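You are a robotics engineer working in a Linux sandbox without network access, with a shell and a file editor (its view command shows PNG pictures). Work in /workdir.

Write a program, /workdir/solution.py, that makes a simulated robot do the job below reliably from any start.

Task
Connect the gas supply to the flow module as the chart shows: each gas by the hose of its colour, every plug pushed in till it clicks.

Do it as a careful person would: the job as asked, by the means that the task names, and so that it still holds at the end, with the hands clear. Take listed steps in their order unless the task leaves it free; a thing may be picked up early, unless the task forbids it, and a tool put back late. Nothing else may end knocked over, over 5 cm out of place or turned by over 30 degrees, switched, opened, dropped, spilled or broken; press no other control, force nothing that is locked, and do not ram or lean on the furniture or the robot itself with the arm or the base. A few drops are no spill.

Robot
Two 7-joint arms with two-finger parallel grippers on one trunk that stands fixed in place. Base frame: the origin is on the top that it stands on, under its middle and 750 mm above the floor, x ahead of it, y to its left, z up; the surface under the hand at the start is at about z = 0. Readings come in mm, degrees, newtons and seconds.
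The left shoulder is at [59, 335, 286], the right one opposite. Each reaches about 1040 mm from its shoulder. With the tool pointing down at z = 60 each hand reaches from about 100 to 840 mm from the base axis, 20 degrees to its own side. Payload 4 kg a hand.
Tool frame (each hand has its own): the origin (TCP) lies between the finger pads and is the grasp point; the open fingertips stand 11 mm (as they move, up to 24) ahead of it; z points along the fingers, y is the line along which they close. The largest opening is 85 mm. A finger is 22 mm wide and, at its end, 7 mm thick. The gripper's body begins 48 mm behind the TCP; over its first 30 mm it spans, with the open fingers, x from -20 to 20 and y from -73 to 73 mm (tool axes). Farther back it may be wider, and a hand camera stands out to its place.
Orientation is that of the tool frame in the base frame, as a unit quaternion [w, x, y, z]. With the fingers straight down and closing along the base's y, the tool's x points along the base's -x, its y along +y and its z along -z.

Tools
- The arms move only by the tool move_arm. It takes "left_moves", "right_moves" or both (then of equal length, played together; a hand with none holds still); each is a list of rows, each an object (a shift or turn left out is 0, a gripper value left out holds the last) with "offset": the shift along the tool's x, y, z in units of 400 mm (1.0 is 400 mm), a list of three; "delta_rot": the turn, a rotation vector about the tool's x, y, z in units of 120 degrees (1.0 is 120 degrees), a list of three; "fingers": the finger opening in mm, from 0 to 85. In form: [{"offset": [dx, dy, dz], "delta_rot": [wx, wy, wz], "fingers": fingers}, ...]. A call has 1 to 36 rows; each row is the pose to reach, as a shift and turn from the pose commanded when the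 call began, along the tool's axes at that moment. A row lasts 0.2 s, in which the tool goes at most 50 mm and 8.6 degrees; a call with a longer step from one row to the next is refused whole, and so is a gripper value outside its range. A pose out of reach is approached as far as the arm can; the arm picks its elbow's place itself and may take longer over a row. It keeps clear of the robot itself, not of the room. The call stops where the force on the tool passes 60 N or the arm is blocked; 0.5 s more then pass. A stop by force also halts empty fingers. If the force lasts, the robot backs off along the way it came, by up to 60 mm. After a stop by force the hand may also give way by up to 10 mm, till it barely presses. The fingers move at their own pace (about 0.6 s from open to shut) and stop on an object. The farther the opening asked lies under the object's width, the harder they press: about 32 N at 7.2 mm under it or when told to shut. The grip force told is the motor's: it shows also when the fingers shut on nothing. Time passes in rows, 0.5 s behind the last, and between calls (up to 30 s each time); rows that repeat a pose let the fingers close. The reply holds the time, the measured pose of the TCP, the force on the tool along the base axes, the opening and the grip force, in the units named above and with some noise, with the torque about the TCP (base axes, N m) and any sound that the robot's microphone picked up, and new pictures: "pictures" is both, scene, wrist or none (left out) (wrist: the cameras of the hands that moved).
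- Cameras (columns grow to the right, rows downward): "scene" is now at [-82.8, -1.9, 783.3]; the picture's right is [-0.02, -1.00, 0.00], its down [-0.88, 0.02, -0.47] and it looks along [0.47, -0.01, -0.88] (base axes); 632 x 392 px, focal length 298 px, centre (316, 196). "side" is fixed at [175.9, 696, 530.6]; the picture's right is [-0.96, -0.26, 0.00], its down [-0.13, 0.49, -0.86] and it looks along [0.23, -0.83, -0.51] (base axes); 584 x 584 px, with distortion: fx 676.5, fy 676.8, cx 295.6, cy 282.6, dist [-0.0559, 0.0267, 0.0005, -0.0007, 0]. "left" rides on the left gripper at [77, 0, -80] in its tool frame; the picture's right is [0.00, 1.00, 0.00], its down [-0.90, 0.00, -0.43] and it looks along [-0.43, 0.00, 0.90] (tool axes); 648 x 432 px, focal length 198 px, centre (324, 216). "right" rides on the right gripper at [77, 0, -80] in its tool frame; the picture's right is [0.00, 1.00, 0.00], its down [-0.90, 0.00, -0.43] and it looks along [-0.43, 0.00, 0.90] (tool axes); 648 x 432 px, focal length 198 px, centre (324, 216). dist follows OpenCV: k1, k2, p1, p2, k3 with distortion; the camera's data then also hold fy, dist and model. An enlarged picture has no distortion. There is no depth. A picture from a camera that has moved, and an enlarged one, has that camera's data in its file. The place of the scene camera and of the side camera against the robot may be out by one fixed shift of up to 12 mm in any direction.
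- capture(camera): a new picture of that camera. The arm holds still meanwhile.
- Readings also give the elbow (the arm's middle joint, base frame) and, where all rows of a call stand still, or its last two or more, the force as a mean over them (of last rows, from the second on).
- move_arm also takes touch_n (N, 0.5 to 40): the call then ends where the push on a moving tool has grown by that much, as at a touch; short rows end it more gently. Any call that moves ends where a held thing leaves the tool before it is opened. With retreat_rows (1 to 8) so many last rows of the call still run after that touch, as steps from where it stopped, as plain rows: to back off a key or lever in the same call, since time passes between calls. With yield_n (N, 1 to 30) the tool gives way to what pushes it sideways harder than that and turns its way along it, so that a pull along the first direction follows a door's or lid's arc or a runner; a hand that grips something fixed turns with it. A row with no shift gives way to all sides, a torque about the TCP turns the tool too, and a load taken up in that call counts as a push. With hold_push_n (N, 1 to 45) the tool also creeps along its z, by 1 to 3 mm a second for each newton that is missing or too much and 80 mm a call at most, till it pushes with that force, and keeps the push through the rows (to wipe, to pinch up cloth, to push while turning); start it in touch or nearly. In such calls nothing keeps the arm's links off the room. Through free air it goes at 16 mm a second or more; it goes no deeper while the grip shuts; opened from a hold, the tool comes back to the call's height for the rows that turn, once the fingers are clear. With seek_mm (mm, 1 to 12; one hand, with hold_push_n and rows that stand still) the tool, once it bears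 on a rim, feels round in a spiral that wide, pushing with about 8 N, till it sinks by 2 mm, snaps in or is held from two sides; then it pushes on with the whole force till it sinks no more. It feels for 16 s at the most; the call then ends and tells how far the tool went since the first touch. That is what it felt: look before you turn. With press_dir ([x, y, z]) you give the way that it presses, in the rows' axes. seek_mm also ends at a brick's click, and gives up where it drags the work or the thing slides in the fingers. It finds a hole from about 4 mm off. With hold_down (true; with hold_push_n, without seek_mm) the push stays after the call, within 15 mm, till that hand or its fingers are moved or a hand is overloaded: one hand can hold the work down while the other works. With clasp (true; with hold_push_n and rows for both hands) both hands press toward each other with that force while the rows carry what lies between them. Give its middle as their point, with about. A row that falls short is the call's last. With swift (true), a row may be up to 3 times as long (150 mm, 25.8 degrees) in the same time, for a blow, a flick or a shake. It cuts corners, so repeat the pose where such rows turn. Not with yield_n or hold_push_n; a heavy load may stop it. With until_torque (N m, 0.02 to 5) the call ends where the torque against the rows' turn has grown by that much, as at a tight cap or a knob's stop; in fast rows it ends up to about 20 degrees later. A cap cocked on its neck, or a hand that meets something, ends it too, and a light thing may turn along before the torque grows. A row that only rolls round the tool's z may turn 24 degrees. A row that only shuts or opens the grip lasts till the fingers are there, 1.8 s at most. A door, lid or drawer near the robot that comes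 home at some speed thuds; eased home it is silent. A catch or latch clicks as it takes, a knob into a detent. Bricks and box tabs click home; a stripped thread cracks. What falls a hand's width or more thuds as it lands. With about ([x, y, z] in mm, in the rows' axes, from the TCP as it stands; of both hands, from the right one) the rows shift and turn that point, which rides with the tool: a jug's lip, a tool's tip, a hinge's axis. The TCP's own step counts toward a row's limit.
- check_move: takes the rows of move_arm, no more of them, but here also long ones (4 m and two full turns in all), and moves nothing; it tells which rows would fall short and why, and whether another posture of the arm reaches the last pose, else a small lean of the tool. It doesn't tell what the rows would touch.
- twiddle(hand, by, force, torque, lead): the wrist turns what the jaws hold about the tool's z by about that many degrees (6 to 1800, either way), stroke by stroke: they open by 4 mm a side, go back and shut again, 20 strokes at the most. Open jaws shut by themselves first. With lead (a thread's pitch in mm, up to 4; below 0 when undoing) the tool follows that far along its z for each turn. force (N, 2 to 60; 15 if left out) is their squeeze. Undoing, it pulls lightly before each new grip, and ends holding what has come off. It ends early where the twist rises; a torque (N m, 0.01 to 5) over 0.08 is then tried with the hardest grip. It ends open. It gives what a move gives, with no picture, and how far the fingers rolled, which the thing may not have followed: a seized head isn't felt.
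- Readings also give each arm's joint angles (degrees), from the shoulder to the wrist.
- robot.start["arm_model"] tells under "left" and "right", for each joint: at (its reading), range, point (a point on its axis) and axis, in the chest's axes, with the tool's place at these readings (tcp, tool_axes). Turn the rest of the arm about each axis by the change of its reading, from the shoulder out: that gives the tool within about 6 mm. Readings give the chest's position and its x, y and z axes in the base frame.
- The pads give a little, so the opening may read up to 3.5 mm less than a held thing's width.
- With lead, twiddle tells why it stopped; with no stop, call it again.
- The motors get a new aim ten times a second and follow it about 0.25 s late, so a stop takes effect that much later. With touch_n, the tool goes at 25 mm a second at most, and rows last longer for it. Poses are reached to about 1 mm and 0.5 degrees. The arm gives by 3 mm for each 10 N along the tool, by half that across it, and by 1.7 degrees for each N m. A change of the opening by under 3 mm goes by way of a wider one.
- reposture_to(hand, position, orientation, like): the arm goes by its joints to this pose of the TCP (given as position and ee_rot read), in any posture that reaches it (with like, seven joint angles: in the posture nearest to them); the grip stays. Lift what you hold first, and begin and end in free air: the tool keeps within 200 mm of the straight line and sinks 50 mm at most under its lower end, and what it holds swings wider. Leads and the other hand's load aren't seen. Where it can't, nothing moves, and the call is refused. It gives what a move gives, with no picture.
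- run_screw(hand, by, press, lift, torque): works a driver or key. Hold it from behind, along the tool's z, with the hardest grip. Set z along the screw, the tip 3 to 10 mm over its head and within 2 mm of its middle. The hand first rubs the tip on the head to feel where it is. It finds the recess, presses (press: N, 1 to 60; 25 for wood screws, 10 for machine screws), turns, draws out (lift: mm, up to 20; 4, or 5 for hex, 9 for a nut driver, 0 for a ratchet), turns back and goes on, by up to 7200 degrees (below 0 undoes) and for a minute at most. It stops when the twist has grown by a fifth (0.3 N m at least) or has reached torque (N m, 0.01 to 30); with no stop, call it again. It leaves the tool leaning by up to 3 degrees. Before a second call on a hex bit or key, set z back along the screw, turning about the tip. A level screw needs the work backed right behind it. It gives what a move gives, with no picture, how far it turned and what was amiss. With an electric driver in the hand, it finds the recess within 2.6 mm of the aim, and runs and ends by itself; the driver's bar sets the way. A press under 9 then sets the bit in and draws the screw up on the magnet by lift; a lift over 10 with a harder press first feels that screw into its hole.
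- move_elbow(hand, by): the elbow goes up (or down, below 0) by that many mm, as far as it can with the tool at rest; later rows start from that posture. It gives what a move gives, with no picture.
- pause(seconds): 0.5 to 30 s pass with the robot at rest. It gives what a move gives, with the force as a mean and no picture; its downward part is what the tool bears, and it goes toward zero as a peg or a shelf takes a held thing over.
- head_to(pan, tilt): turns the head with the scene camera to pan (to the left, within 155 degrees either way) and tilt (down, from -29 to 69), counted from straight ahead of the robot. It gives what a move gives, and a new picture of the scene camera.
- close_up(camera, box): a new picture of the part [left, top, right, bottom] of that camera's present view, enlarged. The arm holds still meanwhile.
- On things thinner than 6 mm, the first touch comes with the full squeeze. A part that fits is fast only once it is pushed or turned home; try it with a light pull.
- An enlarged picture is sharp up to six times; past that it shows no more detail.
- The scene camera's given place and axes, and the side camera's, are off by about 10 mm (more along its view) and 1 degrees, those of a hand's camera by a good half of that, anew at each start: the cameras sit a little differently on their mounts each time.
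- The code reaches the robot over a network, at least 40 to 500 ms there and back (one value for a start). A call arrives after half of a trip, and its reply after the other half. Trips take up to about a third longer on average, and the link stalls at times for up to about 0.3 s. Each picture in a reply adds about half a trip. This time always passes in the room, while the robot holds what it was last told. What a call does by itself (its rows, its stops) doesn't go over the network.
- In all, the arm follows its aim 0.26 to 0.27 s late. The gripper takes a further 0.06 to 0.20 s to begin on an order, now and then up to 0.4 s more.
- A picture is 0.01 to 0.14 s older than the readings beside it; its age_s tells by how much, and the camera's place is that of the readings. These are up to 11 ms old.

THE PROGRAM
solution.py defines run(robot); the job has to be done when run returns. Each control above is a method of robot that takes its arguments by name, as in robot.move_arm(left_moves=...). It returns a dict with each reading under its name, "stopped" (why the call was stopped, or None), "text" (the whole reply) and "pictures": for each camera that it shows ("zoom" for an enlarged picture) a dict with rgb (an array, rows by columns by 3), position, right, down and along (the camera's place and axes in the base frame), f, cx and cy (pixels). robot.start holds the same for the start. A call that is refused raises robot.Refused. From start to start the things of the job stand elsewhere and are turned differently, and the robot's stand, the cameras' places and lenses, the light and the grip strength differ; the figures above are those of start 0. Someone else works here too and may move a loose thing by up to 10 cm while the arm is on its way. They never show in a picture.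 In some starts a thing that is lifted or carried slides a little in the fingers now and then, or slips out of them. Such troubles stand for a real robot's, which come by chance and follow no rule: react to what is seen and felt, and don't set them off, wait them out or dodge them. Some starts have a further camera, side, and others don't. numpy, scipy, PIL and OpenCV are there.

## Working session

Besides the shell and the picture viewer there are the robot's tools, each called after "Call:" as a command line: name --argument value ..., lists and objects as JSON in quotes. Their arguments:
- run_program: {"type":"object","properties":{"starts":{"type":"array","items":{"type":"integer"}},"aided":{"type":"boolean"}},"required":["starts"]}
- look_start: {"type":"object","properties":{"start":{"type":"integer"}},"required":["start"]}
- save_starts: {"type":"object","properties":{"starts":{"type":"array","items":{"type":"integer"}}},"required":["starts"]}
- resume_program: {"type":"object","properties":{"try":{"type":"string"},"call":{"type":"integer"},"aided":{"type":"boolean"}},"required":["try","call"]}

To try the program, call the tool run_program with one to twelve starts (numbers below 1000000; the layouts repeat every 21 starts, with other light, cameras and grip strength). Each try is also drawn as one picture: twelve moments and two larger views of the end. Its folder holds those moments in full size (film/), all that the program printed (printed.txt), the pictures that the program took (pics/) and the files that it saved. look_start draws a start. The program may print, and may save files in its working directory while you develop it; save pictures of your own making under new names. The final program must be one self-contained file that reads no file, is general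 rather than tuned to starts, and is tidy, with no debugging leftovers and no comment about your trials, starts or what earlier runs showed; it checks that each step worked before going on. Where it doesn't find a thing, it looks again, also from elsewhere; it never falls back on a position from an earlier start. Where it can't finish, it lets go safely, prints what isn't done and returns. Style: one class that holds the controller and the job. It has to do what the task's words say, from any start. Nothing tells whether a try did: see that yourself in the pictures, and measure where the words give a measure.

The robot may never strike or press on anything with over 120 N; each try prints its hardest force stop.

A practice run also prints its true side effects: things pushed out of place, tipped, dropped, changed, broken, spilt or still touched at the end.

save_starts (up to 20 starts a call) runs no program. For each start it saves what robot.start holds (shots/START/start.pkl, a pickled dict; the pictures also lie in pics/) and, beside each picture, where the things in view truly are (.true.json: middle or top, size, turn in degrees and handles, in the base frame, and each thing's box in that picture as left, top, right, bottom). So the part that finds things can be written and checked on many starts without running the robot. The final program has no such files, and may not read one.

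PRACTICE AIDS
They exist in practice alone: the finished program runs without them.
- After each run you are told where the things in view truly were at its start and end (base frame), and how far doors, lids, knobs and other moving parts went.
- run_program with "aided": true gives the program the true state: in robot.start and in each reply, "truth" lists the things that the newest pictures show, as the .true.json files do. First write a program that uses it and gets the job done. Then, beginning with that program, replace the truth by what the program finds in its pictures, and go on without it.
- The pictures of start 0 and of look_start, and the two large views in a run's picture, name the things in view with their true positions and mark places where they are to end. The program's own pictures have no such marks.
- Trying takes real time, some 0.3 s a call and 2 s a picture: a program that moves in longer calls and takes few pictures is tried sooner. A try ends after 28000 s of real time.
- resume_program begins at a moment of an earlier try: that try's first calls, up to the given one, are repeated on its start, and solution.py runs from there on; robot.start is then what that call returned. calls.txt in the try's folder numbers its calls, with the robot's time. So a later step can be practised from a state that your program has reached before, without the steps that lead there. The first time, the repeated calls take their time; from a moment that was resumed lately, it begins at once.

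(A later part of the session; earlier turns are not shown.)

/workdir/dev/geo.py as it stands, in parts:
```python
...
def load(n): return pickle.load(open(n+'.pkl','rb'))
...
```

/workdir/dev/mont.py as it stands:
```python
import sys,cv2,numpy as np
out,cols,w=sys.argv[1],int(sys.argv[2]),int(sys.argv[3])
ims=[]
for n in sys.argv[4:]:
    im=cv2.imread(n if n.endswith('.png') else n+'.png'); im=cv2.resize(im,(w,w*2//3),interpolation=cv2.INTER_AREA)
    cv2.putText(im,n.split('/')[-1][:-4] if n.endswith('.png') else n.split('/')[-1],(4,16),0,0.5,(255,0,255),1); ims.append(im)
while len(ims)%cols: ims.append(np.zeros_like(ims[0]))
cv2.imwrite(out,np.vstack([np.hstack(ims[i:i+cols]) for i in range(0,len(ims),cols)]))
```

View /tmp/a.png

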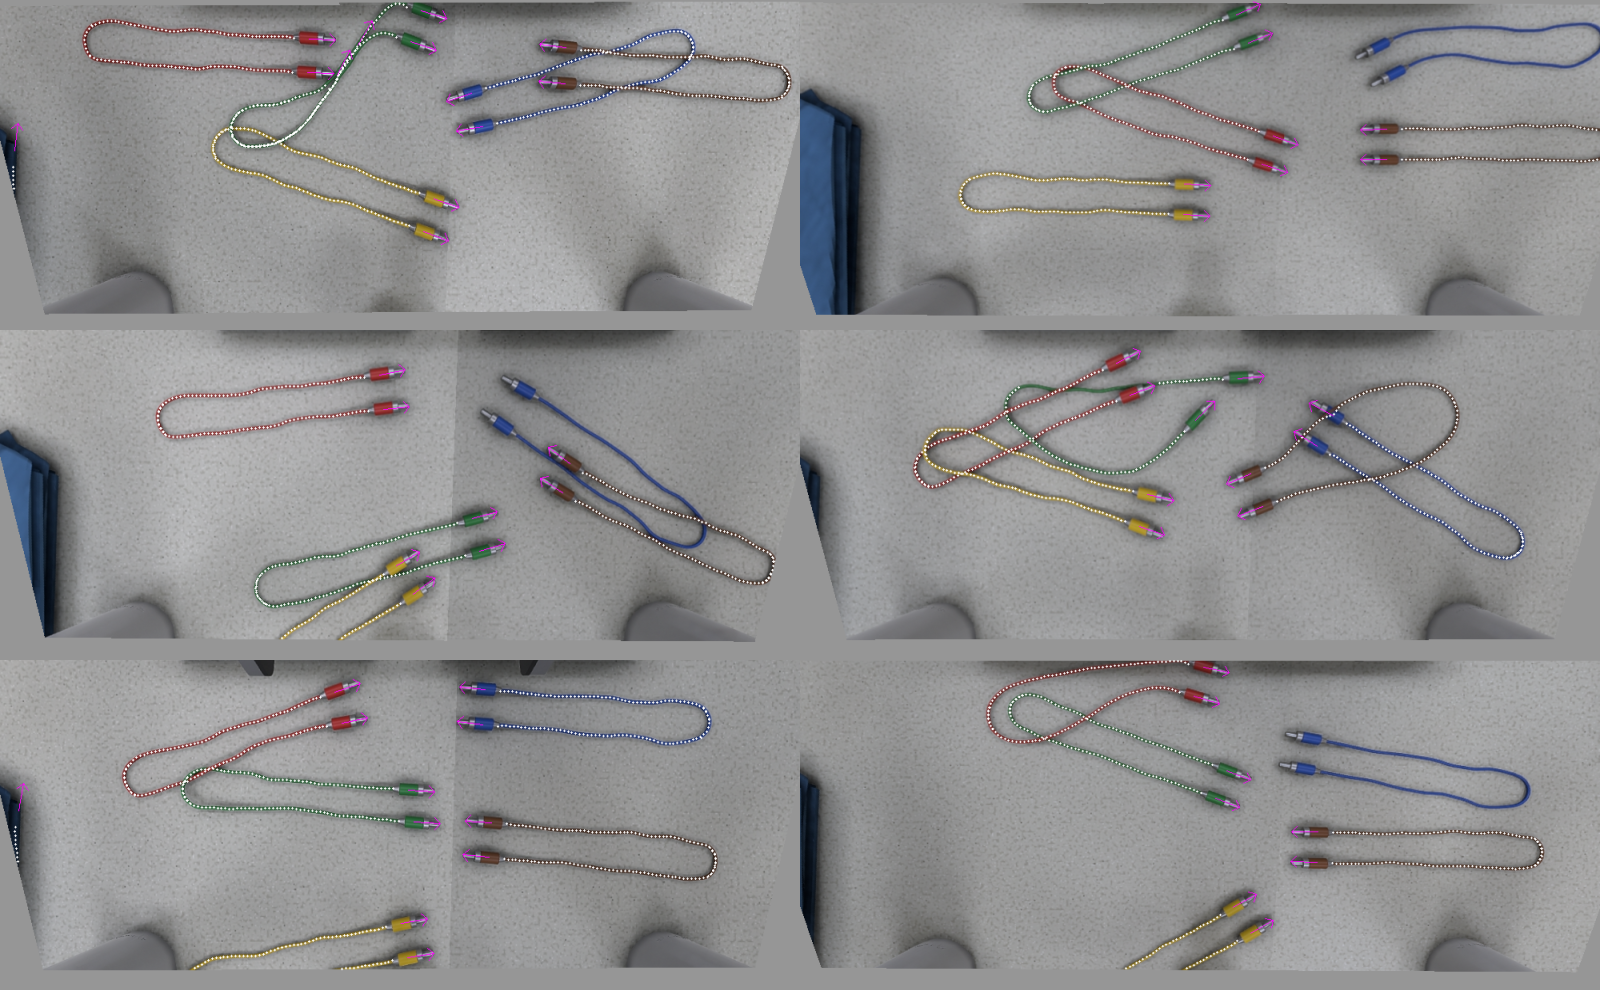

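```bash
cd /workdir && ls runs/005_start0 runs/006_start0; cat dev/base.py dev/e3.py dev/e4.py; python - <<'E'
import pickle
s=pickle.load(open('/workdir/shots/0/start.pkl','rb'))
for h in ('left','right'):
    m=s['arm_model'][h]; print(h, m if not isinstance(m,dict) else {k:v for k,v in m.items()})
E
python dev/mont.py /tmp/a.png 3 520 runs/005_start0/g2 runs/005_start0/g3 runs/005_start0/g6 runs/005_start0/g7 runs/006_start0/g7 runs/006_start0/g8
```

```text
runs/005_start0:
calls.txt
film
film.png
g0.pkl
g0.png
g1.pkl
g1.png
g2.pkl
g2.png
g3.pkl
g3.png
g4.pkl
g4.png
g5.pkl
g5.png
g6.pkl
g6.png
g7.pkl
g7.png
g8.pkl
g8.png
pics
printed.txt
s5.pkl
s5.png
s6.pkl
s6.png
s7.pkl
s7.png
solution.py

runs/006_start0:
calls.txt
film
film.png
g7.pkl
g7.png
g8.pkl
g8.png
pics
printed.txt
s7.pkl
s7.png
solution.py
import numpy as np, cv2, pickle
from scipy.spatial.transform import Rotation as Rot
def quat(q): return Rot.from_quat([q[1],q[2],q[3],q[0]]).as_matrix()
DOWN=np.diag([-1.,1.,-1.])
def ori(yaw=0,tilt=0):
    return Rot.from_euler('z',yaw,degrees=True).as_matrix()@Rot.from_euler('y',-tilt,degrees=True).as_matrix()@DOWN
class B:
    def __init__(s,robot):
        s.r=robot; s.last=robot.start; s.n=0
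    def pose(s,h): return np.array(s.last[h+'_position']),quat(s.last[h+'_ee_rot'])
    def rows(s,h,p,R,step=40,fingers=None):
        p0,R0=s.pose(h)
        d=R0.T@(np.array(p,float)-p0); w=Rot.from_matrix(R0.T@R).as_rotvec(degrees=True)
        n=int(max(1,np.ceil(np.linalg.norm(d)/step),np.ceil(np.linalg.norm(w)/8)))
        out=[]
        for i in range(1,n+1):
            r={'offset':(d*i/n/400).tolist(),'delta_rot':(w*i/n/120).tolist()}
            if fingers is not None: r['fingers']=fingers
            out.append(r)
        return out
    def go(s,h,p,R,step=40,fingers=None,**k):
        s.last=s.r.move_arm(**{h+'_moves':s.rows(h,p,R,step,fingers)},**k)
        print(h,'go',np.round(p,1),'->',s.last[h+'_position'],s.last[h+'_ee_rot'],s.last[h+'_joint angles'],s.last['stopped'],s.last[h+'_ft_force'],s.last[h+'_grip_width'])
        return s.last
    def save(s,name,pic):
        pickle.dump(dict(pic,last={k:v for k,v in s.last.items() if k not in ('pictures','truth')}),open(name+'.pkl','wb'))
        cv2.imwrite(name+'.png',pic['rgb'][:,:,::-1])
    def cap(s,cam,name):
        r=s.r.capture(camera=cam); s.save(name,r['pictures'][cam]); return r
    def zoom(s,cam,box,name):
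        r=s.r.close_up(camera=cam,box=box); s.save(name,r['pictures']['zoom']); return r
def tr(b):
    r=b.r.capture(camera='scene')
    print([(t['name'],t['centre'],t.get('yaw'),t.get('tilt')) for t in r['truth'] if 'plug' in t['name']])
def still(b,h,n=2,**k):
    b.last=b.r.move_arm(**{h+'_moves':[{'offset':[0,0,0]}]*n},**k); return b.last
def run(robot):
    b=B(robot)
    b.go('right',[300,-450,300],ori(-40))
    yaw=101.5; R=ori(yaw,12); g=np.array([276.4,-104.9,7])
    tcp=g-20.2*R[:,2]
    b.go('left',tcp+[0,0,70],R,fingers=30); still(b,'left')
    b.cap('left','g0')
    b.go('left',tcp+[0,0,8],R,step=20); still(b,'left')
    b.zoom('left',[243,200,405,308],'g1')
    b.go('left',tcp+[0,0,-5],R,step=2,touch_n=3); print(b.last['text'])
    still(b,'left')
    b.go('left',tcp,R,step=2)
    b.last=robot.move_arm(left_moves=[{'fingers':0}]); print(b.last['text'])
    b.zoom('left',[270,220,378,292],'g2')
    b.go('left',tcp+[0,0,80],R,step=20); still(b,'left')
    b.zoom('left',[270,220,378,292],'g3')
    b.cap('left','g4')
    R=ori(0,12)
    hole=np.array([425.5,156.6,40.])
    tcp=hole-[33,0,0]-20.2*R[:,2]
    b.go('left',tcp+[-50,0,50],R,step=25); still(b,'left')
    b.cap('left','g5'); b.cap('side','s5')
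    b.go('left',tcp+[-8,0,0],R,step=15); still(b,'left')
    b.go('left',tcp+[-8,0,0],R,step=15); still(b,'left')
    b.zoom('left',[270,220,378,292],'g6')
    b.zoom('side',[130,330,280,480],'s6')
    for k in range(12):
        b.last=robot.move_arm(left_moves=[{'offset':(R.T@[2.5,0,0]/400).tolist()}]*2)
        l=b.last; print(k,l['left_position'],l['left_ft_force'],l['left_moment'],l['left_grip_width'],l['stopped'],[x for x in l['text'].split('\n') if 'sound' in x or 'click' in x])
        if abs(l['left_ft_force'][0])>35: break
    print(b.last['text'])
    b.zoom('left',[270,220,378,292],'g7')
    b.zoom('side',[130,330,280,480],'s7')
    tr(b)
    for k in range(7):
        b.last=robot.move_arm(left_moves=[{'offset':(R.T@[-2,0,0]/400).tolist()}]*2)
        l=b.last; print(k,l['left_position'],l['left_ft_force'],l['left_moment'],l['left_grip_width'],l['stopped'],[x for x in l['text'].split('\n') if 'sound' in x or 'click' in x])
    b.zoom('left',[270,220,378,292],'g8')
def tr(b):
    r=b.r.capture(camera='scene')
    print([(t['name'],t['centre'],t.get('yaw'),t.get('tilt')) for t in r['truth'] if 'blue hose plug' in t['name']])
def still(b,h,n=2,**k):
    b.last=b.r.move_arm(**{h+'_moves':[{'offset':[0,0,0]}]*n},**k); return b.last
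def show(b):
    print([x for x in b.last['text'].split('\n') if not x.startswith(('right','chest','head','left_el','left_jo','left joints'))])
def run(robot):
    b=B(robot); R=ori(0,12)
    still(b,'left'); show(b)
    b.last=robot.move_arm(left_moves=[{'offset':(R.T@[5,1,0]/400).tolist()}]*2); show(b)
    still(b,'left',2,hold_push_n=22,seek_mm=4,press_dir=(R.T@[1,0,0]).tolist()); show(b); print(list(b.last))
    b.zoom('left',[270,220,378,310],'g7')
    b.zoom('side',[130,330,280,480],'s7')
    tr(b)
    for k in range(9):
        b.last=robot.move_arm(left_moves=[{'offset':(R.T@[-2,0,0]/400).tolist()}]*2)
        show(b)
    b.zoom('left',[270,220,378,310],'g8')
left {'at': [-11.41, 19.28, -49.34, 86.28, 14.68, 81.15, 141.38], 'range': [[-175.0, 175.0], [-126.0, 126.0], [-175.0, 175.0], [2.0, 145.0], [-175.0, 175.0], [-117.0, 117.0], [-175.0, 175.0]], 'point': [[60.0, 330.0, -128.3], [58.9, 335.3, 0.0], [125.8, 355.3, 198.6], [190.2, 364.0, 398.8], [347.5, 230.6, 368.4], [429.2, 165.1, 352.1], [429.2, 165.0, 184.7]], 'axis': [[0.0, 0.0, -1.0], [-0.1978, 0.9802, 0.0], [0.3237, 0.0653, 0.9439], [0.573, 0.7803, -0.2505], [0.7723, -0.6164, -0.1534], [0.6238, 0.7816, 0.0], [0.0002, -0.0002, -1.0]], 'slides': [False, False, False, False, False, False, False], 'tcp': [429.2, 164.9, 42.6], 'tool_axes': [[-1.0, -0.0005, -0.0002], [-0.0005, 1.0, -0.0002], [0.0002, -0.0002, -1.0]]}
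right {'at': [-4.68, 20.21, -42.58, 87.49, 13.85, 77.69, 140.93], 'range': [[-175.0, 175.0], [-126.0, 126.0], [-175.0, 175.0], [2.0, 145.0], [-175.0, 175.0], [-117.0, 117.0], [-175.0, 175.0]], 'point': [[60.0, -330.0, -128.3], [59.6, -335.4, 0.0], [131.5, -347.6, 197.5], [200.3, -348.6, 396.4], [354.7, -215.1, 353.4], [434.9, -149.7, 330.9], [434.8, -149.6, 163.4]], 'axis': [[0.0, 0.0, 1.0], [0.0816, 0.9967, 0.0], [-0.3444, 0.0282, -0.9384], [-0.5728, 0.7857, 0.2338], [-0.7582, -0.6162, 0.2131], [-0.6307, 0.7761, 0.0], [0.0, 0.0, 1.0]], 'slides': [False, False, False, False, False, False, False], 'tcp': [434.8, -149.6, 21.4], 'tool_axes': [[-1.0, -0.0005, 0.0], [-0.0005, 1.0, 0.0], [0.0, 0.0, -1.0]]}
```

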